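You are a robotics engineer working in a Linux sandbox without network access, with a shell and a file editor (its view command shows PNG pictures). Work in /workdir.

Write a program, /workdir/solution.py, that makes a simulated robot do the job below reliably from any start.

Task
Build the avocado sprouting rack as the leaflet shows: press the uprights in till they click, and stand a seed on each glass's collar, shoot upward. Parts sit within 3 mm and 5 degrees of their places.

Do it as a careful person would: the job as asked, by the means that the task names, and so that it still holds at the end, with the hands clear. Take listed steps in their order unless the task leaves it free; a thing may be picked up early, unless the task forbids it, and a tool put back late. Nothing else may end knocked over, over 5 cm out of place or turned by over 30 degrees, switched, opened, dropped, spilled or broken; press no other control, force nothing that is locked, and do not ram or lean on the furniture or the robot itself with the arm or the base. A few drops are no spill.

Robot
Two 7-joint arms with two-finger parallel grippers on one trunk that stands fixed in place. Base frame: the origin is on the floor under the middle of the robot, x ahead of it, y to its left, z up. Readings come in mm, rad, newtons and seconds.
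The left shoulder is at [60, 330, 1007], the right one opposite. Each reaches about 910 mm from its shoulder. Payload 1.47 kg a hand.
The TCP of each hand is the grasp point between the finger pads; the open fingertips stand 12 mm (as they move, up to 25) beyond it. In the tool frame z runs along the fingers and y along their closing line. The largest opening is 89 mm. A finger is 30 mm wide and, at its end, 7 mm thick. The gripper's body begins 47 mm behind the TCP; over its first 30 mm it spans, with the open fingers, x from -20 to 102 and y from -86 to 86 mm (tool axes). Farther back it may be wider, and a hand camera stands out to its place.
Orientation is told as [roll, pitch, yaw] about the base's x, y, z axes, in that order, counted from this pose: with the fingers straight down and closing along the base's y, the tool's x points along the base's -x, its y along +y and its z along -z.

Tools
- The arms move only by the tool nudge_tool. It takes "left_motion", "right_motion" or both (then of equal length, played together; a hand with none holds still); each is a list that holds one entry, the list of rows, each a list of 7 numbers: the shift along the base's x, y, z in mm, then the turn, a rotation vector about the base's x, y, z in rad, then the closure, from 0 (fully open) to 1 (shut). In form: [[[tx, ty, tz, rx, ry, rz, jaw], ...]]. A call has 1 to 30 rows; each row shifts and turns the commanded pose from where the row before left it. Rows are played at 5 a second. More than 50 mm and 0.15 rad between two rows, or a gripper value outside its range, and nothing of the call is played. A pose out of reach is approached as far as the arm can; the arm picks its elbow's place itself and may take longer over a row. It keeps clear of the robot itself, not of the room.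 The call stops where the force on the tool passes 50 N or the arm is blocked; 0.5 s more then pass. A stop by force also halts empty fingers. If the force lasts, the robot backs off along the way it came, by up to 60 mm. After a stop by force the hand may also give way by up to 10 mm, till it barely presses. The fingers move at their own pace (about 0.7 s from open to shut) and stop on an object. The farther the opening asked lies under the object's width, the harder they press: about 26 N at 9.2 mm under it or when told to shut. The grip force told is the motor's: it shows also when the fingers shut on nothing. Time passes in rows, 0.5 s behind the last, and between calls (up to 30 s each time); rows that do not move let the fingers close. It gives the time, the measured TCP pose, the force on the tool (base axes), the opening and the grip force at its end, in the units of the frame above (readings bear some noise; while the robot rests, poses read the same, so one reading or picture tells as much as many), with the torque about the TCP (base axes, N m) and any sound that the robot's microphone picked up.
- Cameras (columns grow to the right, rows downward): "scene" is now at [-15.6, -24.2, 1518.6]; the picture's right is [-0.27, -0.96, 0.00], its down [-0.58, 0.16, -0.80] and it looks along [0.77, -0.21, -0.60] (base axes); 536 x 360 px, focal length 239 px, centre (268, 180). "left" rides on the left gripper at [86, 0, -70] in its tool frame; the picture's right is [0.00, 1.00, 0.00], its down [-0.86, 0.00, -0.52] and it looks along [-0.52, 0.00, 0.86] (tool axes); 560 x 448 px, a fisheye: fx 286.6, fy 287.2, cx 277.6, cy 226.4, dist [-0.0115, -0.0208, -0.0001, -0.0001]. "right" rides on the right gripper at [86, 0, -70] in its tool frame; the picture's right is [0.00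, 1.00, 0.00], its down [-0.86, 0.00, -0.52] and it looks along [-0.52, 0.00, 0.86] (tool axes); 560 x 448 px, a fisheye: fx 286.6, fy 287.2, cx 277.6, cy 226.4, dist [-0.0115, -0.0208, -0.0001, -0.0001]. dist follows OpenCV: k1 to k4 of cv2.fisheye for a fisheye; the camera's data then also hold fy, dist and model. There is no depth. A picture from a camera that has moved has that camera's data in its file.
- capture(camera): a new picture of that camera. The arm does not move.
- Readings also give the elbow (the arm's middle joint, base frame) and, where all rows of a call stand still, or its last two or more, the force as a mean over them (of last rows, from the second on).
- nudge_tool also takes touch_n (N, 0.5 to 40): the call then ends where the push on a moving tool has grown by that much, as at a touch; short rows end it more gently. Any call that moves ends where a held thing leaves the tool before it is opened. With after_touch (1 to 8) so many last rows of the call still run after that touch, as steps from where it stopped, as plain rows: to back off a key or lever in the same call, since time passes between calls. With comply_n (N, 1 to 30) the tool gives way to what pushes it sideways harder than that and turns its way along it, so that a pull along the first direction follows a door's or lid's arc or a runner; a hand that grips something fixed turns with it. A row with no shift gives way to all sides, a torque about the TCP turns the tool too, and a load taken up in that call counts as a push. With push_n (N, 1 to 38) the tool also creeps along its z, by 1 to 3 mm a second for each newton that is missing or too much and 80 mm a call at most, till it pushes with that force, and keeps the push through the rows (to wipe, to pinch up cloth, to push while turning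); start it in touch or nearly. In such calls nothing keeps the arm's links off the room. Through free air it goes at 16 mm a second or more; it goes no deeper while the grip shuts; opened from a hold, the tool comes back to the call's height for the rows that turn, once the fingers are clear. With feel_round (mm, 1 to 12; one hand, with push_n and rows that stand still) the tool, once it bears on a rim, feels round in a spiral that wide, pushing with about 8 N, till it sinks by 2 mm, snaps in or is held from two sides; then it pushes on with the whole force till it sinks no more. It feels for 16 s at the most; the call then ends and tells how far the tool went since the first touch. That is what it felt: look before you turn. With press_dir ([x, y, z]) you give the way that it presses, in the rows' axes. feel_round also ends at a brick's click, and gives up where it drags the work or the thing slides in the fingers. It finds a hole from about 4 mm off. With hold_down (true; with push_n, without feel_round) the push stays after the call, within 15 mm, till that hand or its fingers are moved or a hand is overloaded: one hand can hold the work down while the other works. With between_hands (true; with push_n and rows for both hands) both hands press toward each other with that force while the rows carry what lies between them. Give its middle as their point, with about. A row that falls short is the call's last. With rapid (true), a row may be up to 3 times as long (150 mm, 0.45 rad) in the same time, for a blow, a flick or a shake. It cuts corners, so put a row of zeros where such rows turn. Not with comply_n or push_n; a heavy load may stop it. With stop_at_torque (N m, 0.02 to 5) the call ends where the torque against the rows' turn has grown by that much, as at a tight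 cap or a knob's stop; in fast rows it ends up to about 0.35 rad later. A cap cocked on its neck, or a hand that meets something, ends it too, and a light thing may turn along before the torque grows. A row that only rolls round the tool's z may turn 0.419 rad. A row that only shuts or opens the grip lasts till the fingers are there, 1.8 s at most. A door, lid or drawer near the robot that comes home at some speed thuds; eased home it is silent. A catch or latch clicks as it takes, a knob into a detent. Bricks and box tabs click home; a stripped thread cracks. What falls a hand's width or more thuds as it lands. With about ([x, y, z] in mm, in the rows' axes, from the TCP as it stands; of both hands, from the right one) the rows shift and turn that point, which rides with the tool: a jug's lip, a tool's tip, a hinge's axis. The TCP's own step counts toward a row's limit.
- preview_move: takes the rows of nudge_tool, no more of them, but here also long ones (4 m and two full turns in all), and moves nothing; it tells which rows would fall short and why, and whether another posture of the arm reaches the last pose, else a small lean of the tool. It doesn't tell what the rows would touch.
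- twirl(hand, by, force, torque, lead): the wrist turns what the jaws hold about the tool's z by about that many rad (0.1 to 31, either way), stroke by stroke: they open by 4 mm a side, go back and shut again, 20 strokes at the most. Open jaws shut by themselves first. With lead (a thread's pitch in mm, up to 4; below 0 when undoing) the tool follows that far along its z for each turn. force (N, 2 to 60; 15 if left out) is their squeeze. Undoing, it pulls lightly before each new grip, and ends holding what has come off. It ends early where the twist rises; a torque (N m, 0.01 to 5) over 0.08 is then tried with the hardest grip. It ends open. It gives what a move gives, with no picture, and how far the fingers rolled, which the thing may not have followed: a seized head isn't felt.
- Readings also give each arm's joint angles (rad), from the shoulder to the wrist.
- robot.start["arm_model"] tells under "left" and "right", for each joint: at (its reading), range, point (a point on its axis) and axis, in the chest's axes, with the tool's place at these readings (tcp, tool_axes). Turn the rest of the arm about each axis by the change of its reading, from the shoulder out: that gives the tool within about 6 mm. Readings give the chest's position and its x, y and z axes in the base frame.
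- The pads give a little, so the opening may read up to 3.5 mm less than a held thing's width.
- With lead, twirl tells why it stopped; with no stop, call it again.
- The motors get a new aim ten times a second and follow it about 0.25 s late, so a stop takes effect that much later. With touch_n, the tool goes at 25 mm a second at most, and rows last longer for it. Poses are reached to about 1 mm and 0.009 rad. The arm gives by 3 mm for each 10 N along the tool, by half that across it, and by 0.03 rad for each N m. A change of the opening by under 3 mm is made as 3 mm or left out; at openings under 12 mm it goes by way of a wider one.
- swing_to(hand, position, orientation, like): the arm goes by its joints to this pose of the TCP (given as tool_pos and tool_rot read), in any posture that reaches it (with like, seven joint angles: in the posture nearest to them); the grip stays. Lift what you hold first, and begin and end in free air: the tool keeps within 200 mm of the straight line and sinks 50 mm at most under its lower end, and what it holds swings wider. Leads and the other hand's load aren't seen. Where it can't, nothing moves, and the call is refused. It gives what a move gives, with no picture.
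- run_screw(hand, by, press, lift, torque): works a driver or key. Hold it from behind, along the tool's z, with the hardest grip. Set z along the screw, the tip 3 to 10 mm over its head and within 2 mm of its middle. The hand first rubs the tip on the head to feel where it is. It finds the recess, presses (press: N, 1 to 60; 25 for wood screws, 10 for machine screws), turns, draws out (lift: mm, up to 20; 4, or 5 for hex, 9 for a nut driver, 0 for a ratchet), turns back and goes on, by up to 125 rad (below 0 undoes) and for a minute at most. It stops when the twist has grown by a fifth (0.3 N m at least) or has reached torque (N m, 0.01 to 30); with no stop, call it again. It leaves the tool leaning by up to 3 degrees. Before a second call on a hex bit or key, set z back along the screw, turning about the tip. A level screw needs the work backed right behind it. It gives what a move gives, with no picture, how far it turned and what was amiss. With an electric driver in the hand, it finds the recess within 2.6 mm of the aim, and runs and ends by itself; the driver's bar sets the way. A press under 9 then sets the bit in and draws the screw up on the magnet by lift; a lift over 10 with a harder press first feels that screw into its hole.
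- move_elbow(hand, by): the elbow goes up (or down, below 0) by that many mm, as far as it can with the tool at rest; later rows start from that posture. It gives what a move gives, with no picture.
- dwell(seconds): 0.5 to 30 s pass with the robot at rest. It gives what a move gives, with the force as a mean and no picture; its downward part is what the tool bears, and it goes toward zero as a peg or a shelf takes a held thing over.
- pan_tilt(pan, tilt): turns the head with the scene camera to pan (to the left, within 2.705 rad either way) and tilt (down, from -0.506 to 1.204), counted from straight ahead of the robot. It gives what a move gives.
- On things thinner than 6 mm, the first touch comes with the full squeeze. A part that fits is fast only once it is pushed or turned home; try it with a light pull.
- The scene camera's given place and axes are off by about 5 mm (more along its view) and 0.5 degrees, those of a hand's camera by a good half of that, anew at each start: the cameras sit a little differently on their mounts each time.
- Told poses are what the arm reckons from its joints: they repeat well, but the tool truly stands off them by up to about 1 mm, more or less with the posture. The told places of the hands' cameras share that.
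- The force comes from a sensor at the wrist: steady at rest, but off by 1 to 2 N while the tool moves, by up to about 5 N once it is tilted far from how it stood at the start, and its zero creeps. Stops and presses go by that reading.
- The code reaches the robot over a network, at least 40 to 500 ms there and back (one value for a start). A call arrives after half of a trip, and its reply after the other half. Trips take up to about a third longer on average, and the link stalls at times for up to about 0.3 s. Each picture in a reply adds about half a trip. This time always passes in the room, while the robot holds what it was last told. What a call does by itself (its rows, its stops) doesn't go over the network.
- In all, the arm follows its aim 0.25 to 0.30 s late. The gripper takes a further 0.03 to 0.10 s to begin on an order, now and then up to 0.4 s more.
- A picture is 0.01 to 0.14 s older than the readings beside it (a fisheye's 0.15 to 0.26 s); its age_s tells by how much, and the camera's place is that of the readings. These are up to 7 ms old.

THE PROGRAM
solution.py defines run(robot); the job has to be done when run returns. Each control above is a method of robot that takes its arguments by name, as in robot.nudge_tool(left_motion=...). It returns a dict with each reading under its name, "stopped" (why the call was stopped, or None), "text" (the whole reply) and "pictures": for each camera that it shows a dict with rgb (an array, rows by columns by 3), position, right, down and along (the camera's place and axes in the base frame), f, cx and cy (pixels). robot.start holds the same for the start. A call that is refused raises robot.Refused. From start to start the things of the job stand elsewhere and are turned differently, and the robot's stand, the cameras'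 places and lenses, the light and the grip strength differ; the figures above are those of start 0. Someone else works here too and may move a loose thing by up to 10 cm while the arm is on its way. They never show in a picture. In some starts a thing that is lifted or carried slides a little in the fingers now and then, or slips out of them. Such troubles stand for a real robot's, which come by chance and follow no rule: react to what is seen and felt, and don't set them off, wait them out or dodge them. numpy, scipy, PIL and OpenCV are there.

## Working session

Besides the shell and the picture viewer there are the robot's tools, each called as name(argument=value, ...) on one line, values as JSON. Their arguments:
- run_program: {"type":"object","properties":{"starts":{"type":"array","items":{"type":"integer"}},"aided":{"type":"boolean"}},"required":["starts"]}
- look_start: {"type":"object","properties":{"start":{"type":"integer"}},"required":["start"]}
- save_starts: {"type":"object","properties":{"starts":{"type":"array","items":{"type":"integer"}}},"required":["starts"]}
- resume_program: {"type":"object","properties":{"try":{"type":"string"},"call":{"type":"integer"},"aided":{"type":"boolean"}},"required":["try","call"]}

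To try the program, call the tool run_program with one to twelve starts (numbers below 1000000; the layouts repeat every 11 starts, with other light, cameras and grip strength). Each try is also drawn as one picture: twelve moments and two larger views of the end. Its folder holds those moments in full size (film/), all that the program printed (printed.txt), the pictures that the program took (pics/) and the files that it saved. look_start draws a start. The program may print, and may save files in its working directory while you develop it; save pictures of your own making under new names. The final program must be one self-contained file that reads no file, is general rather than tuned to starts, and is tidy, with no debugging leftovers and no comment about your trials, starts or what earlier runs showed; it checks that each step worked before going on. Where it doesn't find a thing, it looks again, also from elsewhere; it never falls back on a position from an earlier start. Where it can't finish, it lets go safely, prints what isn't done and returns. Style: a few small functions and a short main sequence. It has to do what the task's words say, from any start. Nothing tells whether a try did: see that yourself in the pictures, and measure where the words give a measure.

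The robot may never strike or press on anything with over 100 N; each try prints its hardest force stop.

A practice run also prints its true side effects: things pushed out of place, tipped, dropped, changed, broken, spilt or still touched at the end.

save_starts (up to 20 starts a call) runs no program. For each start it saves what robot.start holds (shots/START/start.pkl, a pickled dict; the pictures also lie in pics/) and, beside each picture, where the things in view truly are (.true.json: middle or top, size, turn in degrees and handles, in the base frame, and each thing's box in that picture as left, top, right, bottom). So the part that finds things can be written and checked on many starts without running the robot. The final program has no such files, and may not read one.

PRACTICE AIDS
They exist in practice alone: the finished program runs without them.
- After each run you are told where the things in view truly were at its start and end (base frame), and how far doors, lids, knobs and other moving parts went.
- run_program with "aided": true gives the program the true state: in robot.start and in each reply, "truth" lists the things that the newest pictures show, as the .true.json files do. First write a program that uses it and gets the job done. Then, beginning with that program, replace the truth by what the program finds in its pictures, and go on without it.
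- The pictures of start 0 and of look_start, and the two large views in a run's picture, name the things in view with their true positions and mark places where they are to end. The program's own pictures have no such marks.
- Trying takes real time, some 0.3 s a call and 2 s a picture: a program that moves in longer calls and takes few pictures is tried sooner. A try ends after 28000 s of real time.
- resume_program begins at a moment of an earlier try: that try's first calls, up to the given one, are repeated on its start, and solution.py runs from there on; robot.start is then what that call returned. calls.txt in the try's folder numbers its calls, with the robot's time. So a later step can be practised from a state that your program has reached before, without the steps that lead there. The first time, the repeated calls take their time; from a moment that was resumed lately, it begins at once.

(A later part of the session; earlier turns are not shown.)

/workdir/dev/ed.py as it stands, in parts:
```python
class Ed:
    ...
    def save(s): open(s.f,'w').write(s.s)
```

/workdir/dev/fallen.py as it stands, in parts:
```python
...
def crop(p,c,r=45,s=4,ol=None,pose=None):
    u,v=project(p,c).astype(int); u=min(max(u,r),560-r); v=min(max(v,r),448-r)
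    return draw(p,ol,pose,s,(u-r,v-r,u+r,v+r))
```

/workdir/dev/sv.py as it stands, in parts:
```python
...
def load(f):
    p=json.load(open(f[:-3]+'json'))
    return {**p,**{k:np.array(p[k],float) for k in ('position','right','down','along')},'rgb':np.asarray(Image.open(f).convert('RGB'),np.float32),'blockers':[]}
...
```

run_program(starts=[124,125,126,127,128,129,130,131,132,133,134,135])

```text
start 124: the program ran to its end; ended at 662 s after 293 calls; force stops 0; side effects: none; picture: runs/049_start124/film.png
truly, at the start (base frame, mm): rack base middle [703.0, -35.0, 764.0], turned -88.0 degrees; sprouting glass middle [688.0, 204.0, 806.0], turned -88.0 degrees; sprouting glass middle [684.0, 284.0, 806.0], turned -88.0 degrees; sprouting glass middle [768.0, 208.0, 806.0], turned -88.0 degrees; sprouting glass middle [764.0, 288.0, 806.0], turned -88.0 degrees; rack rail middle [593.0, -40.0, 760.0], turned -88.0 degrees; seed collar middle [603.0, -275.0, 763.0], turned -88.0 degrees; sprouted seed middle [759.0, -268.0, 785.0], turned -88.0 degrees; seed collar middle [607.0, -360.0, 763.0], turned -88.0 degrees; sprouted seed middle [762.0, -338.0, 785.0], turned -38.0 degrees; seed collar middle [685.0, -271.0, 763.0], turned -88.0 degrees; sprouted seed middle [827.0, -265.0, 785.0], turned 12.0 degrees; seed collar middle [689.0, -356.0, 763.0], turned -88.0 degrees; sprouted seed middle [830.0, -335.0, 785.0], turned 62.0 degrees; rack upright middle [588.0, 272.0, 800.0], turned -88.0 degrees; rack upright middle [590.0, 208.0, 800.0], turned -88.0 degrees
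truly, at the end (base frame, mm): rack base middle [703.0, -35.0, 764.0], turned -87.0 degrees; sprouting glass middle [703.0, 0.0, 813.0], turned -105.0 degrees; sprouting glass middle [706.0, -69.0, 813.0], turned -125.0 degrees; sprouting glass middle [700.0, 70.0, 813.0], turned -132.0 degrees; sprouting glass middle [709.0, -139.0, 813.0], turned -125.0 degrees; rack rail middle [704.0, -35.0, 830.0], turned -87.0 degrees; seed collar middle [706.0, -70.0, 867.0], turned -45.0 degrees; sprouted seed middle [705.0, -70.0, 894.0], turned -116.0 degrees; seed collar middle [703.0, 0.0, 867.0], turned -35.0 degrees; sprouted seed middle [703.0, 1.0, 894.0], turned -5.0 degrees; seed collar middle [709.0, -140.0, 867.0], turned -75.0 degrees; sprouted seed middle [709.0, -140.0, 894.0], turned 25.0 degrees; seed collar middle [700.0, 70.0, 867.0], turned -55.0 degrees; sprouted seed middle [700.0, 71.0, 894.0], turned 100.0 degrees; rack upright middle [697.0, 115.0, 803.0], turned -88.0 degrees; rack upright middle [710.0, -185.0, 803.0], turned -87.0 degrees
Trying again: the left arm was stopped in row 5 (left hand): the held thing left the tool; the commanded pose is now the measured one.
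The rack is built.

start 125: the program ran to its end; ended at 608 s after 266 calls; force stops 0; side effects: none; picture: runs/049_start125/film.png
truly, at the start (base frame, mm): rack base middle [698.0, -78.0, 764.0], turned -90.0 degrees; sprouting glass middle [692.0, 162.0, 806.0], turned -90.0 degrees; sprouting glass middle [691.0, 242.0, 806.0], turned -90.0 degrees; sprouting glass middle [772.0, 162.0, 806.0], turned -90.0 degrees; sprouting glass middle [771.0, 242.0, 806.0], turned -90.0 degrees; rack rail middle [588.0, -79.0, 760.0], turned -90.0 degrees; seed collar middle [590.0, -314.0, 763.0], turned -90.0 degrees; sprouted seed middle [746.0, -313.0, 785.0], turned -90.0 degrees; seed collar middle [590.0, -399.0, 763.0], turned -90.0 degrees; sprouted seed middle [746.0, -383.0, 785.0], turned -40.0 degrees; seed collar middle [672.0, -313.0, 763.0], turned -90.0 degrees; sprouted seed middle [814.0, -312.0, 785.0], turned 10.0 degrees; seed collar middle [672.0, -398.0, 763.0], turned -90.0 degrees; sprouted seed middle [814.0, -382.0, 785.0], turned 60.0 degrees; rack upright middle [594.0, 233.0, 800.0], turned -90.0 degrees; rack upright middle [595.0, 169.0, 800.0], turned -90.0 degrees
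truly, at the end (base frame, mm): rack base middle [698.0, -78.0, 764.0], turned -90.0 degrees; sprouting glass middle [699.0, 27.0, 813.0], turned -130.0 degrees; sprouting glass middle [700.0, -183.0, 813.0], turned -120.0 degrees; sprouting glass middle [699.0, -43.0, 813.0], turned -110.0 degrees; sprouting glass middle [698.0, -114.0, 813.0], turned -120.0 degrees; rack rail middle [699.0, -78.0, 830.0], turned -90.0 degrees; seed collar middle [698.0, 26.0, 867.0], turned -59.0 degrees; sprouted seed middle [698.0, -112.0, 894.0], turned -58.0 degrees; seed collar middle [698.0, -43.0, 867.0], turned -30.0 degrees; sprouted seed middle [697.0, -43.0, 894.0], turned -52.0 degrees; seed collar middle [700.0, -183.0, 867.0], turned -49.0 degrees; sprouted seed middle [697.0, 27.0, 894.0], turned 39.0 degrees; seed collar middle [699.0, -113.0, 867.0], turned -40.0 degrees; sprouted seed middle [699.0, -182.0, 894.0], turned 67.0 degrees; rack upright middle [697.0, 72.0, 803.0], turned -90.0 degrees; rack upright middle [699.0, -228.0, 803.0], turned -89.0 degrees
The rack is built.

start 126: the program ran to its end; ended at 538 s after 264 calls; force stops 0; side effects: none; picture: runs/049_start126/film.png
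truly, at the start (base frame, mm): rack base middle [703.0, -30.0, 764.0], turned -87.0 degrees; sprouting glass middle [686.0, 209.0, 806.0], turned -87.0 degrees; sprouting glass middle [681.0, 289.0, 806.0], turned -87.0 degrees; sprouting glass middle [765.0, 214.0, 806.0], turned -87.0 degrees; sprouting glass middle [761.0, 293.0, 806.0], turned -87.0 degrees; rack rail middle [593.0, -36.0, 760.0], turned -87.0 degrees; seed collar middle [605.0, -270.0, 763.0], turned -87.0 degrees; sprouted seed middle [761.0, -262.0, 785.0], turned -87.0 degrees; seed collar middle [610.0, -355.0, 763.0], turned -87.0 degrees; sprouted seed middle [765.0, -332.0, 785.0], turned -37.0 degrees; seed collar middle [687.0, -266.0, 763.0], turned -87.0 degrees; sprouted seed middle [829.0, -259.0, 785.0], turned 13.0 degrees; seed collar middle [692.0, -351.0, 763.0], turned -87.0 degrees; sprouted seed middle [833.0, -329.0, 785.0], turned 63.0 degrees; rack upright middle [585.0, 276.0, 800.0], turned -87.0 degrees; rack upright middle [588.0, 212.0, 800.0], turned -87.0 degrees
truly, at the end (base frame, mm): rack base middle [703.0, -30.0, 764.0], turned -87.0 degrees; sprouting glass middle [698.0, 75.0, 813.0], turned -124.0 degrees; sprouting glass middle [705.0, -66.0, 813.0], turned -124.0 degrees; sprouting glass middle [702.0, 5.0, 813.0], turned -104.0 degrees; sprouting glass middle [709.0, -136.0, 813.0], turned -125.0 degrees; rack rail middle [703.0, -30.0, 830.0], turned -87.0 degrees; seed collar middle [705.0, -66.0, 867.0], turned -45.0 degrees; sprouted seed middle [705.0, -66.0, 894.0], turned -115.0 degrees; seed collar middle [702.0, 4.0, 867.0], turned -35.0 degrees; sprouted seed middle [701.0, 4.0, 894.0], turned -24.0 degrees; seed collar middle [709.0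, -136.0, 867.0], turned -155.0 degrees; sprouted seed middle [708.0, -135.0, 894.0], turned -55.0 degrees; seed collar middle [699.0, 74.0, 867.0], turned -54.0 degrees; sprouted seed middle [698.0, 74.0, 894.0], turned 95.0 degrees; rack upright middle [695.0, 120.0, 803.0], turned -87.0 degrees; rack upright middle [711.0, -180.0, 803.0], turned -87.0 degrees
The rack is built.

start 127: the program ran to its end; ended at 530 s after 265 calls; force stops 0; side effects: none; picture: runs/049_start127/film.png
truly, at the start (base frame, mm): rack base middle [695.0, -80.0, 764.0], turned -90.0 degrees; sprouting glass middle [692.0, 160.0, 806.0], turned -90.0 degrees; sprouting glass middle [692.0, 240.0, 806.0], turned -90.0 degrees; sprouting glass middle [772.0, 160.0, 806.0], turned -90.0 degrees; sprouting glass middle [772.0, 240.0, 806.0], turned -90.0 degrees; rack rail middle [585.0, -79.0, 760.0], turned -90.0 degrees; seed collar middle [583.0, -314.0, 763.0], turned -90.0 degrees; sprouted seed middle [739.0, -315.0, 785.0], turned -90.0 degrees; seed collar middle [582.0, -399.0, 763.0], turned -90.0 degrees; sprouted seed middle [738.0, -385.0, 785.0], turned -40.0 degrees; seed collar middle [665.0, -314.0, 763.0], turned -90.0 degrees; sprouted seed middle [807.0, -316.0, 785.0], turned 10.0 degrees; seed collar middle [664.0, -399.0, 763.0], turned -90.0 degrees; sprouted seed middle [806.0, -386.0, 785.0], turned 60.0 degrees; rack upright middle [595.0, 233.0, 800.0], turned -90.0 degrees; rack upright middle [595.0, 169.0, 800.0], turned -90.0 degrees
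truly, at the end (base frame, mm): rack base middle [694.0, -80.0, 764.0], turned -91.0 degrees; sprouting glass middle [696.0, 26.0, 813.0], turned -131.0 degrees; sprouting glass middle [694.0, -184.0, 813.0], turned -121.0 degrees; sprouting glass middle [696.0, -44.0, 813.0], turned -111.0 degrees; sprouting glass middle [694.0, -114.0, 813.0], turned -121.0 degrees; rack rail middle [694.0, -79.0, 830.0], turned -91.0 degrees; seed collar middle [695.0, 26.0, 867.0], turned -61.0 degrees; sprouted seed middle [693.0, -114.0, 894.0], turned -60.0 degrees; seed collar middle [695.0, -44.0, 867.0], turned -31.0 degrees; sprouted seed middle [694.0, -44.0, 894.0], turned 19.0 degrees; seed collar middle [694.0, -184.0, 867.0], turned -61.0 degrees; sprouted seed middle [696.0, 26.0, 894.0], turned 9.0 degrees; seed collar middle [694.0, -114.0, 867.0], turned -41.0 degrees; sprouted seed middle [693.0, -183.0, 894.0], turned 58.0 degrees; rack upright middle [696.0, 70.0, 803.0], turned -91.0 degrees; rack upright middle [693.0, -230.0, 803.0], turned -90.0 degrees
The rack is built.

start 128: the program ran to its end; ended at 558 s after 262 calls; force stops 0; side effects: none; picture: runs/049_start128/film.png
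truly, at the start (base frame, mm): rack base middle [698.0, -38.0, 764.0], turned -88.0 degrees; sprouting glass middle [686.0, 202.0, 806.0], turned -88.0 degrees; sprouting glass middle [684.0, 282.0, 806.0], turned -88.0 degrees; sprouting glass middle [766.0, 204.0, 806.0], turned -88.0 degrees; sprouting glass middle [764.0, 284.0, 806.0], turned -88.0 degrees; rack rail middle [588.0, -41.0, 760.0], turned -88.0 degrees; seed collar middle [594.0, -276.0, 763.0], turned -88.0 degrees; sprouted seed middle [750.0, -272.0, 785.0], turned -88.0 degrees; seed collar middle [596.0, -361.0, 763.0], turned -88.0 degrees; sprouted seed middle [752.0, -342.0, 785.0], turned -38.0 degrees; seed collar middle [676.0, -274.0, 763.0], turned -88.0 degrees; sprouted seed middle [818.0, -270.0, 785.0], turned 12.0 degrees; seed collar middle [678.0, -359.0, 763.0], turned -88.0 degrees; sprouted seed middle [820.0, -340.0, 785.0], turned 62.0 degrees; rack upright middle [587.0, 271.0, 800.0], turned -88.0 degrees; rack upright middle [589.0, 207.0, 800.0], turned -88.0 degrees
truly, at the end (base frame, mm): rack base middle [698.0, -38.0, 764.0], turned -88.0 degrees; sprouting glass middle [695.0, 66.0, 813.0], turned -127.0 degrees; sprouting glass middle [699.0, -73.0, 813.0], turned -127.0 degrees; sprouting glass middle [697.0, -3.0, 813.0], turned -107.0 degrees; sprouting glass middle [701.0, -143.0, 813.0], turned -126.0 degrees; rack rail middle [697.0, -38.0, 830.0], turned -88.0 degrees; seed collar middle [699.0, -74.0, 867.0], turned -46.0 degrees; sprouted seed middle [698.0, -73.0, 894.0], turned -45.0 degrees; seed collar middle [697.0, -4.0, 867.0], turned -36.0 degrees; sprouted seed middle [696.0, -3.0, 894.0], turned -38.0 degrees; seed collar middle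 [701.0, -143.0, 867.0], turned -56.0 degrees; sprouted seed middle [700.0, -142.0, 894.0], turned 23.0 degrees; seed collar middle [695.0, 67.0, 867.0], turned -56.0 degrees; sprouted seed middle [694.0, 67.0, 894.0], turned 103.0 degrees; rack upright middle [694.0, 112.0, 803.0], turned -89.0 degrees; rack upright middle [702.0, -188.0, 803.0], turned -88.0 degrees
The rack is built.

start 129: the program ran to its end; ended at 612 s after 263 calls; force stops 0; side effects: none; picture: runs/049_start129/film.png
truly, at the start (base frame, mm): rack base middle [699.0, -30.0, 764.0], turned -90.0 degrees; sprouting glass middle [692.0, 210.0, 806.0], turned -90.0 degrees; sprouting glass middle [691.0, 290.0, 806.0], turned -90.0 degrees; sprouting glass middle [772.0, 211.0, 806.0], turned -90.0 degrees; sprouting glass middle [771.0, 291.0, 806.0], turned -90.0 degrees; rack rail middle [589.0, -30.0, 760.0], turned -90.0 degrees; seed collar middle [590.0, -265.0, 763.0], turned -90.0 degrees; sprouted seed middle [746.0, -264.0, 785.0], turned -90.0 degrees; seed collar middle [591.0, -350.0, 763.0], turned -90.0 degrees; sprouted seed middle [747.0, -334.0, 785.0], turned -40.0 degrees; seed collar middle [672.0, -265.0, 763.0], turned -90.0 degrees; sprouted seed middle [814.0, -264.0, 785.0], turned 10.0 degrees; seed collar middle [673.0, -350.0, 763.0], turned -90.0 degrees; sprouted seed middle [815.0, -334.0, 785.0], turned 60.0 degrees; rack upright middle [594.0, 282.0, 800.0], turned -90.0 degrees; rack upright middle [595.0, 218.0, 800.0], turned -90.0 degrees
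truly, at the end (base frame, mm): rack base middle [698.0, -30.0, 764.0], turned -89.0 degrees; sprouting glass middle [697.0, 75.0, 813.0], turned -129.0 degrees; sprouting glass middle [699.0, -65.0, 813.0], turned -119.0 degrees; sprouting glass middle [697.0, 5.0, 813.0], turned -109.0 degrees; sprouting glass middle [699.0, -135.0, 813.0], turned -130.0 degrees; rack rail middle [698.0, -30.0, 830.0], turned -89.0 degrees; seed collar middle [698.0, -65.0, 867.0], turned -49.0 degrees; sprouted seed middle [697.0, -64.0, 894.0], turned -107.0 degrees; seed collar middle [697.0, 6.0, 867.0], turned -39.0 degrees; sprouted seed middle [697.0, 7.0, 894.0], turned -40.0 degrees; seed collar middle [699.0, -135.0, 867.0], turned -59.0 degrees; sprouted seed middle [698.0, -134.0, 894.0], turned 0.0 degrees; seed collar middle [697.0, 75.0, 867.0], turned -59.0 degrees; sprouted seed middle [698.0, 76.0, 894.0], turned 60.0 degrees; rack upright middle [697.0, 120.0, 803.0], turned -90.0 degrees; rack upright middle [700.0, -180.0, 803.0], turned -89.0 degrees
The rack is built.

start 130: the program ran to its end; ended at 517 s after 260 calls; force stops 0; side effects: none; picture: runs/049_start130/film.png
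truly, at the start (base frame, mm): rack base middle [710.0, -79.0, 764.0], turned -88.0 degrees; sprouting glass middle [696.0, 161.0, 806.0], turned -88.0 degrees; sprouting glass middle [692.0, 241.0, 806.0], turned -88.0 degrees; sprouting glass middle [775.0, 164.0, 806.0], turned -88.0 degrees; sprouting glass middle [772.0, 244.0, 806.0], turned -88.0 degrees; rack rail middle [600.0, -83.0, 760.0], turned -88.0 degrees; seed collar middle [610.0, -318.0, 763.0], turned -88.0 degrees; sprouted seed middle [766.0, -312.0, 785.0], turned -88.0 degrees; seed collar middle [614.0, -403.0, 763.0], turned -88.0 degrees; sprouted seed middle [769.0, -382.0, 785.0], turned -38.0 degrees; seed collar middle [692.0, -315.0, 763.0], turned -88.0 degrees; sprouted seed middle [834.0, -309.0, 785.0], turned 12.0 degrees; seed collar middle [695.0, -400.0, 763.0], turned -88.0 degrees; sprouted seed middle [837.0, -379.0, 785.0], turned 62.0 degrees; rack upright middle [596.0, 229.0, 800.0], turned -88.0 degrees; rack upright middle [598.0, 165.0, 800.0], turned -88.0 degrees
truly, at the end (base frame, mm): rack base middle [710.0, -78.0, 764.0], turned -88.0 degrees; sprouting glass middle [706.0, 27.0, 813.0], turned -125.0 degrees; sprouting glass middle [715.0, -184.0, 813.0], turned -115.0 degrees; sprouting glass middle [709.0, -44.0, 813.0], turned -116.0 degrees; sprouting glass middle [712.0, -114.0, 813.0], turned -115.0 degrees; rack rail middle [710.0, -79.0, 830.0], turned -88.0 degrees; seed collar middle [707.0, 27.0, 867.0], turned -55.0 degrees; sprouted seed middle [708.0, -44.0, 894.0], turned -34.0 degrees; seed collar middle [709.0, -45.0, 867.0], turned -25.0 degrees; sprouted seed middle [707.0, 25.0, 894.0], turned 5.0 degrees; seed collar middle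 [715.0, -183.0, 867.0], turned -155.0 degrees; sprouted seed middle [712.0, -113.0, 894.0], turned 25.0 degrees; seed collar middle [712.0, -115.0, 867.0], turned -35.0 degrees; sprouted seed middle [714.0, -182.0, 894.0], turned 75.0 degrees; rack upright middle [704.0, 72.0, 803.0], turned -88.0 degrees; rack upright middle [717.0, -228.0, 803.0], turned -88.0 degrees
The rack is built.

start 131: the program ran to its end; ended at 628 s after 279 calls; force stops 0; side effects: none; picture: runs/049_start131/film.png
truly, at the start (base frame, mm): rack base middle [704.0, -57.0, 764.0], turned -87.0 degrees; sprouting glass middle [687.0, 183.0, 806.0], turned -87.0 degrees; sprouting glass middle [683.0, 262.0, 806.0], turned -87.0 degrees; sprouting glass middle [767.0, 186.0, 806.0], turned -87.0 degrees; sprouting glass middle [763.0, 266.0, 806.0], turned -87.0 degrees; rack rail middle [594.0, -62.0, 760.0], turned -87.0 degrees; seed collar middle [605.0, -297.0, 763.0], turned -87.0 degrees; sprouted seed middle [761.0, -289.0, 785.0], turned -87.0 degrees; seed collar middle [609.0, -382.0, 763.0], turned -87.0 degrees; sprouted seed middle [764.0, -359.0, 785.0], turned -37.0 degrees; seed collar middle [687.0, -293.0, 763.0], turned -87.0 degrees; sprouted seed middle [829.0, -286.0, 785.0], turned 13.0 degrees; seed collar middle [691.0, -378.0, 763.0], turned -87.0 degrees; sprouted seed middle [832.0, -356.0, 785.0], turned 63.0 degrees; rack upright middle [586.0, 250.0, 800.0], turned -87.0 degrees; rack upright middle [589.0, 186.0, 800.0], turned -87.0 degrees
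truly, at the end (base frame, mm): rack base middle [703.0, -57.0, 764.0], turned -87.0 degrees; sprouting glass middle [698.0, 48.0, 813.0], turned -124.0 degrees; sprouting glass middle [710.0, -161.0, 813.0], turned -114.0 degrees; sprouting glass middle [703.0, -22.0, 813.0], turned -104.0 degrees; sprouting glass middle [706.0, -92.0, 813.0], turned -114.0 degrees; rack rail middle [704.0, -56.0, 830.0], turned -87.0 degrees; seed collar middle [706.0, -92.0, 867.0], turned -40.0 degrees; sprouted seed middle [702.0, -22.0, 894.0], turned -12.0 degrees; seed collar middle [702.0, -22.0, 867.0], turned -25.0 degrees; sprouted seed middle [699.0, 47.0, 894.0], turned 17.0 degrees; seed collar middle [709.0, -162.0, 867.0], turned -74.0 degrees; sprouted seed middle [709.0, -161.0, 894.0], turned 27.0 degrees; seed collar middle [699.0, 48.0, 867.0], turned -54.0 degrees; sprouted seed middle [706.0, -91.0, 894.0], turned 65.0 degrees; rack upright middle [696.0, 93.0, 803.0], turned -87.0 degrees; rack upright middle [711.0, -207.0, 803.0], turned -87.0 degrees
Trying again: the collar is not where it was seen.
The rack is built.

start 132: the program ran to its end; ended at 545 s after 276 calls; force stops 0; side effects: none; picture: runs/049_start132/film.png
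truly, at the start (base frame, mm): rack base middle [702.0, -64.0, 764.0], turned -90.0 degrees; sprouting glass middle [695.0, 176.0, 806.0], turned -90.0 degrees; sprouting glass middle [695.0, 256.0, 806.0], turned -90.0 degrees; sprouting glass middle [775.0, 176.0, 806.0], turned -90.0 degrees; sprouting glass middle [775.0, 256.0, 806.0], turned -90.0 degrees; rack rail middle [592.0, -65.0, 760.0], turned -90.0 degrees; seed collar middle [594.0, -300.0, 763.0], turned -90.0 degrees; sprouted seed middle [750.0, -299.0, 785.0], turned -90.0 degrees; seed collar middle [594.0, -385.0, 763.0], turned -90.0 degrees; sprouted seed middle [750.0, -369.0, 785.0], turned -40.0 degrees; seed collar middle [676.0, -300.0, 763.0], turned -90.0 degrees; sprouted seed middle [818.0, -299.0, 785.0], turned 10.0 degrees; seed collar middle [676.0, -385.0, 763.0], turned -90.0 degrees; sprouted seed middle [818.0, -369.0, 785.0], turned 60.0 degrees; rack upright middle [598.0, 247.0, 800.0], turned -90.0 degrees; rack upright middle [598.0, 183.0, 800.0], turned -90.0 degrees
truly, at the end (base frame, mm): rack base middle [702.0, -64.0, 764.0], turned -90.0 degrees; sprouting glass middle [702.0, 41.0, 813.0], turned -129.0 degrees; sprouting glass middle [703.0, -168.0, 813.0], turned -120.0 degrees; sprouting glass middle [703.0, -28.0, 813.0], turned -109.0 degrees; sprouting glass middle [703.0, -98.0, 813.0], turned -119.0 degrees; rack rail middle [702.0, -63.0, 830.0], turned -89.0 degrees; seed collar middle [702.0, 42.0, 867.0], turned -59.0 degrees; sprouted seed middle [702.0, -99.0, 894.0], turned -58.0 degrees; seed collar middle [702.0, -29.0, 867.0], turned -29.0 degrees; sprouted seed middle [702.0, -30.0, 894.0], turned -29.0 degrees; seed collar middle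 [702.0, -168.0, 867.0], turned -79.0 degrees; sprouted seed middle [702.0, 41.0, 894.0], turned 61.0 degrees; seed collar middle [703.0, -99.0, 867.0], turned -39.0 degrees; sprouted seed middle [703.0, -167.0, 894.0], turned 70.0 degrees; rack upright middle [701.0, 86.0, 803.0], turned -90.0 degrees; rack upright middle [703.0, -214.0, 803.0], turned -89.0 degrees
The rack is built.

start 133: the program ran to its end; ended at 631 s after 306 calls; force stops 0; side effects: none; picture: runs/049_start133/film.png
truly, at the start (base frame, mm): rack base middle [705.0, -77.0, 764.0], turned -87.0 degrees; sprouting glass middle [687.0, 163.0, 806.0], turned -87.0 degrees; sprouting glass middle [683.0, 242.0, 806.0], turned -87.0 degrees; sprouting glass middle [767.0, 167.0, 806.0], turned -87.0 degrees; sprouting glass middle [763.0, 247.0, 806.0], turned -87.0 degrees; rack rail middle [595.0, -83.0, 760.0], turned -87.0 degrees; seed collar middle [608.0, -317.0, 763.0], turned -87.0 degrees; sprouted seed middle [763.0, -309.0, 785.0], turned -87.0 degrees; seed collar middle [612.0, -402.0, 763.0], turned -87.0 degrees; sprouted seed middle [767.0, -379.0, 785.0], turned -37.0 degrees; seed collar middle [690.0, -313.0, 763.0], turned -87.0 degrees; sprouted seed middle [831.0, -305.0, 785.0], turned 13.0 degrees; seed collar middle [694.0, -398.0, 763.0], turned -87.0 degrees; sprouted seed middle [835.0, -375.0, 785.0], turned 63.0 degrees; rack upright middle [586.0, 229.0, 800.0], turned -87.0 degrees; rack upright middle [590.0, 165.0, 800.0], turned -87.0 degrees
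truly, at the end (base frame, mm): rack base middle [705.0, -77.0, 764.0], turned -87.0 degrees; sprouting glass middle [699.0, 28.0, 813.0], turned -124.0 degrees; sprouting glass middle [712.0, -182.0, 813.0], turned -113.0 degrees; sprouting glass middle [703.0, -43.0, 813.0], turned -113.0 degrees; sprouting glass middle [706.0, -113.0, 813.0], turned -114.0 degrees; rack rail middle [705.0, -77.0, 830.0], turned -87.0 degrees; seed collar middle [700.0, 28.0, 867.0], turned -59.0 degrees; sprouted seed middle [704.0, -42.0, 894.0], turned -13.0 degrees; seed collar middle [704.0, -43.0, 867.0], turned -25.0 degrees; sprouted seed middle [701.0, 29.0, 894.0], turned -3.0 degrees; seed collar middle [712.0, -181.0, 867.0], turned -154.0 degrees; sprouted seed middle [708.0, -112.0, 894.0], turned 28.0 degrees; seed collar middle [707.0, -112.0, 867.0], turned -34.0 degrees; sprouted seed middle [712.0, -180.0, 894.0], turned 76.0 degrees; rack upright middle [697.0, 73.0, 803.0], turned -87.0 degrees; rack upright middle [713.0, -227.0, 803.0], turned -86.0 degrees
Trying again: the right arm was stopped in row 6 (right hand): the held thing left the tool; the commanded pose is now the measured one.
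The rack is built.

start 134: the program ran to its end; ended at 523 s after 261 calls; force stops 0; side effects: none; picture: runs/049_start134/film.png
truly, at the start (base frame, mm): rack base middle [695.0, -7.0, 764.0], turned -90.0 degrees; sprouting glass middle [691.0, 233.0, 806.0], turned -90.0 degrees; sprouting glass middle [691.0, 313.0, 806.0], turned -90.0 degrees; sprouting glass middle [771.0, 233.0, 806.0], turned -90.0 degrees; sprouting glass middle [771.0, 313.0, 806.0], turned -90.0 degrees; rack rail middle [585.0, -6.0, 760.0], turned -90.0 degrees; seed collar middle [585.0, -241.0, 763.0], turned -90.0 degrees; sprouted seed middle [741.0, -242.0, 785.0], turned -90.0 degrees; seed collar middle [584.0, -326.0, 763.0], turned -90.0 degrees; sprouted seed middle [741.0, -312.0, 785.0], turned -40.0 degrees; seed collar middle [667.0, -242.0, 763.0], turned -90.0 degrees; sprouted seed middle [809.0, -242.0, 785.0], turned 10.0 degrees; seed collar middle [666.0, -327.0, 763.0], turned -90.0 degrees; sprouted seed middle [809.0, -312.0, 785.0], turned 60.0 degrees; rack upright middle [594.0, 306.0, 800.0], turned -90.0 degrees; rack upright middle [594.0, 242.0, 800.0], turned -90.0 degrees
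truly, at the end (base frame, mm): rack base middle [695.0, -7.0, 764.0], turned -90.0 degrees; sprouting glass middle [696.0, 28.0, 813.0], turned -111.0 degrees; sprouting glass middle [695.0, -112.0, 813.0], turned -121.0 degrees; sprouting glass middle [695.0, 98.0, 813.0], turned -130.0 degrees; sprouting glass middle [695.0, -43.0, 813.0], turned -121.0 degrees; rack rail middle [695.0, -7.0, 830.0], turned -90.0 degrees; seed collar middle [695.0, -42.0, 867.0], turned -31.0 degrees; sprouted seed middle [694.0, -41.0, 894.0], turned -109.0 degrees; seed collar middle [695.0, 28.0, 867.0], turned -41.0 degrees; sprouted seed middle [694.0, 27.0, 894.0], turned -21.0 degrees; seed collar middle [695.0, -112.0, 867.0], turned -60.0 degrees; sprouted seed middle [695.0, -111.0, 894.0], turned -60.0 degrees; seed collar middle [695.0, 98.0, 867.0], turned -61.0 degrees; sprouted seed middle [695.0, 99.0, 894.0], turned 69.0 degrees; rack upright middle [695.0, -157.0, 803.0], turned -90.0 degrees; rack upright middle [695.0, 143.0, 803.0], turned -90.0 degrees
The rack is built.

start 135: the program ran to its end; ended at 610 s after 278 calls; force stops 0; side effects: none; picture: runs/049_start135/film.png
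truly, at the start (base frame, mm): rack base middle [703.0, -35.0, 764.0], turned -88.0 degrees; sprouting glass middle [688.0, 204.0, 806.0], turned -88.0 degrees; sprouting glass middle [684.0, 284.0, 806.0], turned -88.0 degrees; sprouting glass middle [768.0, 208.0, 806.0], turned -88.0 degrees; sprouting glass middle [764.0, 288.0, 806.0], turned -88.0 degrees; rack rail middle [593.0, -40.0, 760.0], turned -88.0 degrees; seed collar middle [603.0, -275.0, 763.0], turned -88.0 degrees; sprouted seed middle [759.0, -268.0, 785.0], turned -88.0 degrees; seed collar middle [607.0, -360.0, 763.0], turned -88.0 degrees; sprouted seed middle [762.0, -338.0, 785.0], turned -38.0 degrees; seed collar middle [685.0, -271.0, 763.0], turned -88.0 degrees; sprouted seed middle [827.0, -265.0, 785.0], turned 12.0 degrees; seed collar middle [689.0, -356.0, 763.0], turned -88.0 degrees; sprouted seed middle [830.0, -335.0, 785.0], turned 62.0 degrees; rack upright middle [588.0, 272.0, 800.0], turned -88.0 degrees; rack upright middle [590.0, 208.0, 800.0], turned -88.0 degrees
truly, at the end (base frame, mm): rack base middle [703.0, -35.0, 764.0], turned -88.0 degrees; sprouting glass middle [699.0, 68.0, 813.0], turned -125.0 degrees; sprouting glass middle [705.0, -71.0, 813.0], turned -126.0 degrees; sprouting glass middle [701.0, -2.0, 813.0], turned -107.0 degrees; sprouting glass middle [708.0, -140.0, 813.0], turned -125.0 degrees; rack rail middle [703.0, -36.0, 830.0], turned -88.0 degrees; seed collar middle [705.0, -72.0, 867.0], turned -45.0 degrees; sprouted seed middle [705.0, -70.0, 894.0], turned -104.0 degrees; seed collar middle [702.0, -1.0, 867.0], turned -35.0 degrees; sprouted seed middle [702.0, 0.0, 894.0], turned -24.0 degrees; seed collar middle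 [708.0, -140.0, 867.0], turned -76.0 degrees; sprouted seed middle [708.0, -139.0, 894.0], turned 27.0 degrees; seed collar middle [699.0, 69.0, 867.0], turned -55.0 degrees; sprouted seed middle [699.0, 70.0, 894.0], turned 74.0 degrees; rack upright middle [697.0, 115.0, 803.0], turned -88.0 degrees; rack upright middle [709.0, -185.0, 803.0], turned -88.0 degrees
The rack is built.
```

```bash
cd /workdir && cat > dev/chk49.py <<'E'
import numpy as np
D={
'116':((694,-80),(694,-80),[(696,70),(693,-230)],[(694,25),(694,-186),(695,-46),(694,-116)],[(695,25),(694,-47),(693,-185),(693,-116)],[(693,-114),(694,-45),(696,25),(693,-184)]),
124:((703,-35),(704,-35),[(697,115),(710,-185)],[(703,0),(706,-69),(700,70),(709,-139)],[(706,-70),(703,0),(709,-140),(700,70)],[(705,-70),(703,1),(709,-140),(700,71)]),
125:((698,-78),(699,-78),[(697,72),(699,-228)],[(699,27),(700,-183),(699,-43),(698,-114)],[(698,26),(698,-43),(700,-183),(699,-113)],[(698,-112),(697,-43),(697,27),(699,-182)]),
126:((703,-30),(703,-30),[(695,120),(711,-180)],[(698,75),(705,-66),(702,5),(709,-136)],[(705,-66),(702,4),(709,-136),(699,74)],[(705,-66),(701,4),(708,-135),(698,74)]),
127:((694,-80),(694,-79),[(696,70),(693,-230)],[(696,26),(694,-184),(696,-44),(694,-114)],[(695,26),(695,-44),(694,-184),(694,-114)],[(693,-114),(694,-44),(696,26),(693,-183)]),
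128:((698,-38),(697,-38),[(694,112),(702,-188)],[(695,66),(699,-73),(697,-3),(701,-143)],[(699,-74),(697,-4),(701,-143),(695,67)],[(698,-73),(696,-3),(700,-142),(694,67)]),
129:((698,-30),(698,-30),[(697,120),(700,-180)],[(697,75),(699,-65),(697,5),(699,-135)],[(698,-65),(697,6),(699,-135),(697,75)],[(697,-64),(697,7),(698,-134),(698,76)]),
130:((710,-78),(710,-79),[(704,72),(717,-228)],[(706,27),(715,-184),(709,-44),(712,-114)],[(707,27),(709,-45),(715,-183),(712,-115)],[(708,-44),(707,25),(712,-113),(714,-182)]),
131:((703,-57),(704,-56),[(696,93),(711,-207)],[(698,48),(710,-161),(703,-22),(706,-92)],[(706,-92),(702,-22),(709,-162),(699,48)],[(702,-22),(699,47),(709,-161),(706,-91)]),
132:((702,-64),(702,-63),[(701,86),(703,-214)],[(702,41),(703,-168),(703,-28),(703,-98)],[(702,42),(702,-29),(702,-168),(703,-99)],[(702,-99),(702,-30),(702,41),(703,-167)]),
133:((705,-77),(705,-77),[(697,73),(713,-227)],[(699,28),(712,-182),(703,-43),(706,-113)],[(700,28),(704,-43),(712,-181),(707,-112)],[(704,-42),(701,29),(708,-112),(712,-180)]),
134:((695,-7),(695,-7),[(695,-157),(695,143)],[(696,28),(695,-112),(695,98),(695,-43)],[(695,-42),(695,28),(695,-112),(695,98)],[(694,-41),(694,27),(695,-111),(695,99)]),
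135:((703,-35),(703,-36),[(697,115),(709,-185)],[(699,68),(705,-71),(701,-2),(708,-140)],[(705,-72),(702,-1),(708,-140),(699,69)],[(705,-70),(702,0),(708,-139),(699,70)]),
}
for s,(b,r,U,G,C,S) in D.items():
    U=np.array(sorted(U,key=lambda p:p[1]),float); u=(U[1]-U[0])/np.linalg.norm(U[1]-U[0]); b=np.array(b,float)
    H=np.array([b+h*u for h in (-105,-35,35,105)])
    f=lambda P:np.linalg.norm(np.array(sorted(P,key=lambda p:p[1]))-H,axis=1).max()
    print(s,'rail %.1f'%np.linalg.norm(np.array(r)-b),'uprights %.1f'%np.linalg.norm(U-[b-150*u,b+150*u],axis=1).max(),'glass %.1f collar %.1f seed %.1f'%(f(G),f(C),f(S)))
E
python3 dev/chk49.py
python3 - <<'E'
import glob
from PIL import Image,ImageDraw
W=Image.new('RGB',(480*4,330*3))
for i,s in enumerate(range(124,136)):
    f=sorted(glob.glob(f'/workdir/runs/049_start{s}/film/11_*.png'))[0]; im=Image.open(f).convert('RGB'); w,h=im.size
    c=im.crop((int(w*.38),int(h*.30),int(w*.68),int(h*.61))).resize((480,330),Image.LANCZOS); ImageDraw.Draw(c).text((4,4),str(s),fill='red'); W.paste(c,(480*(i%4),330*(i//4)))
W.save('/tmp/ends.png')
# locate each retry: first run of three overhead glances after the survey
import json, numpy as np
rows=[]
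for run in ('048_start116','049_start124','049_start131','049_start133'):
    fs=[f for f in sorted(glob.glob(f'/workdir/runs/{run}/pics/*.png')) if 'scene' not in f and '/000_' not in f]
    down=[json.load(open(f[:-3]+'json'))['along'][2]<-0.995 and json.load(open(f[:-3]+'json'))['position'][2]>1000 for f in fs]
    k=next(i for i in range(8,len(fs)-2) if all(down[i:i+3]))
    rows+=[(run[4:],f) for f in fs[k-3:k+9]]
W=Image.new('RGB',(320*6,256*8))
for i,(s,f) in enumerate(rows):
    im=Image.open(f).convert('RGB').resize((320,256)); ImageDraw.Draw(im).text((4,4),f'{s} '+f.split('/')[-1],fill='red'); W.paste(im,(320*(i%6),256*(i//6)))
W.save('/tmp/r1.png')
E
cmp solution.py runs/049_start135/solution.py && echo same
```

```text
116 rail 0.0 uprights 0.5 glass 1.5 collar 2.0 seed 1.2
124 rail 1.0 uprights 0.5 glass 1.8 collar 1.5 seed 1.9
125 rail 1.0 uprights 0.0 glass 1.7 collar 1.3 seed 1.0
126 rail 0.0 uprights 0.2 glass 1.2 collar 1.8 seed 1.1
127 rail 1.0 uprights 0.5 glass 1.9 collar 1.4 seed 2.0
128 rail 1.0 uprights 0.1 glass 1.0 collar 1.0 seed 1.3
129 rail 0.0 uprights 0.5 glass 0.7 collar 1.2 seed 2.1
130 rail 1.0 uprights 0.5 glass 1.2 collar 2.1 seed 2.5
131 rail 1.4 uprights 0.5 glass 2.0 collar 1.3 seed 1.6
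132 rail 1.0 uprights 0.0 glass 1.6 collar 1.2 seed 2.0
133 rail 0.0 uprights 0.2 glass 1.4 collar 1.6 seed 2.3
134 rail 0.0 uprights 0.0 glass 1.0 collar 0.0 seed 1.4
135 rail 1.0 uprights 0.1 glass 2.1 collar 2.1 seed 1.2
same
```

View /tmp/ends.png

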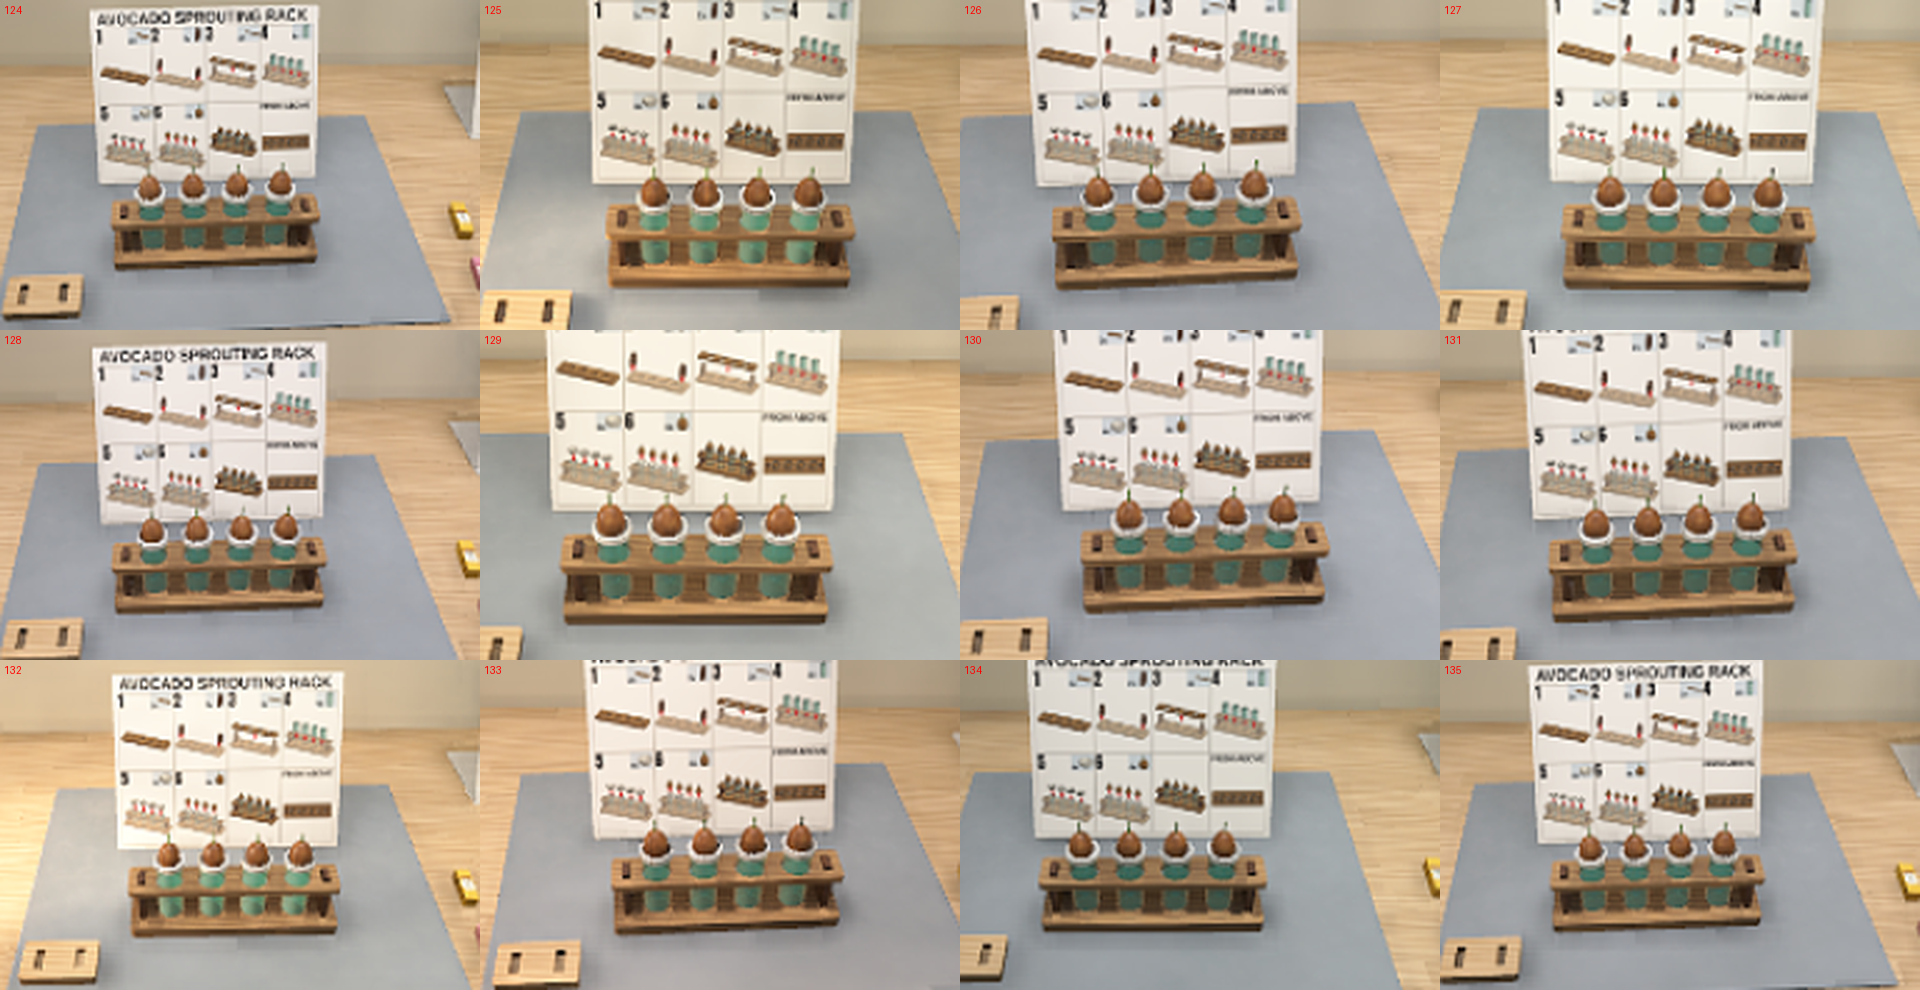

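View /tmp/r1.png

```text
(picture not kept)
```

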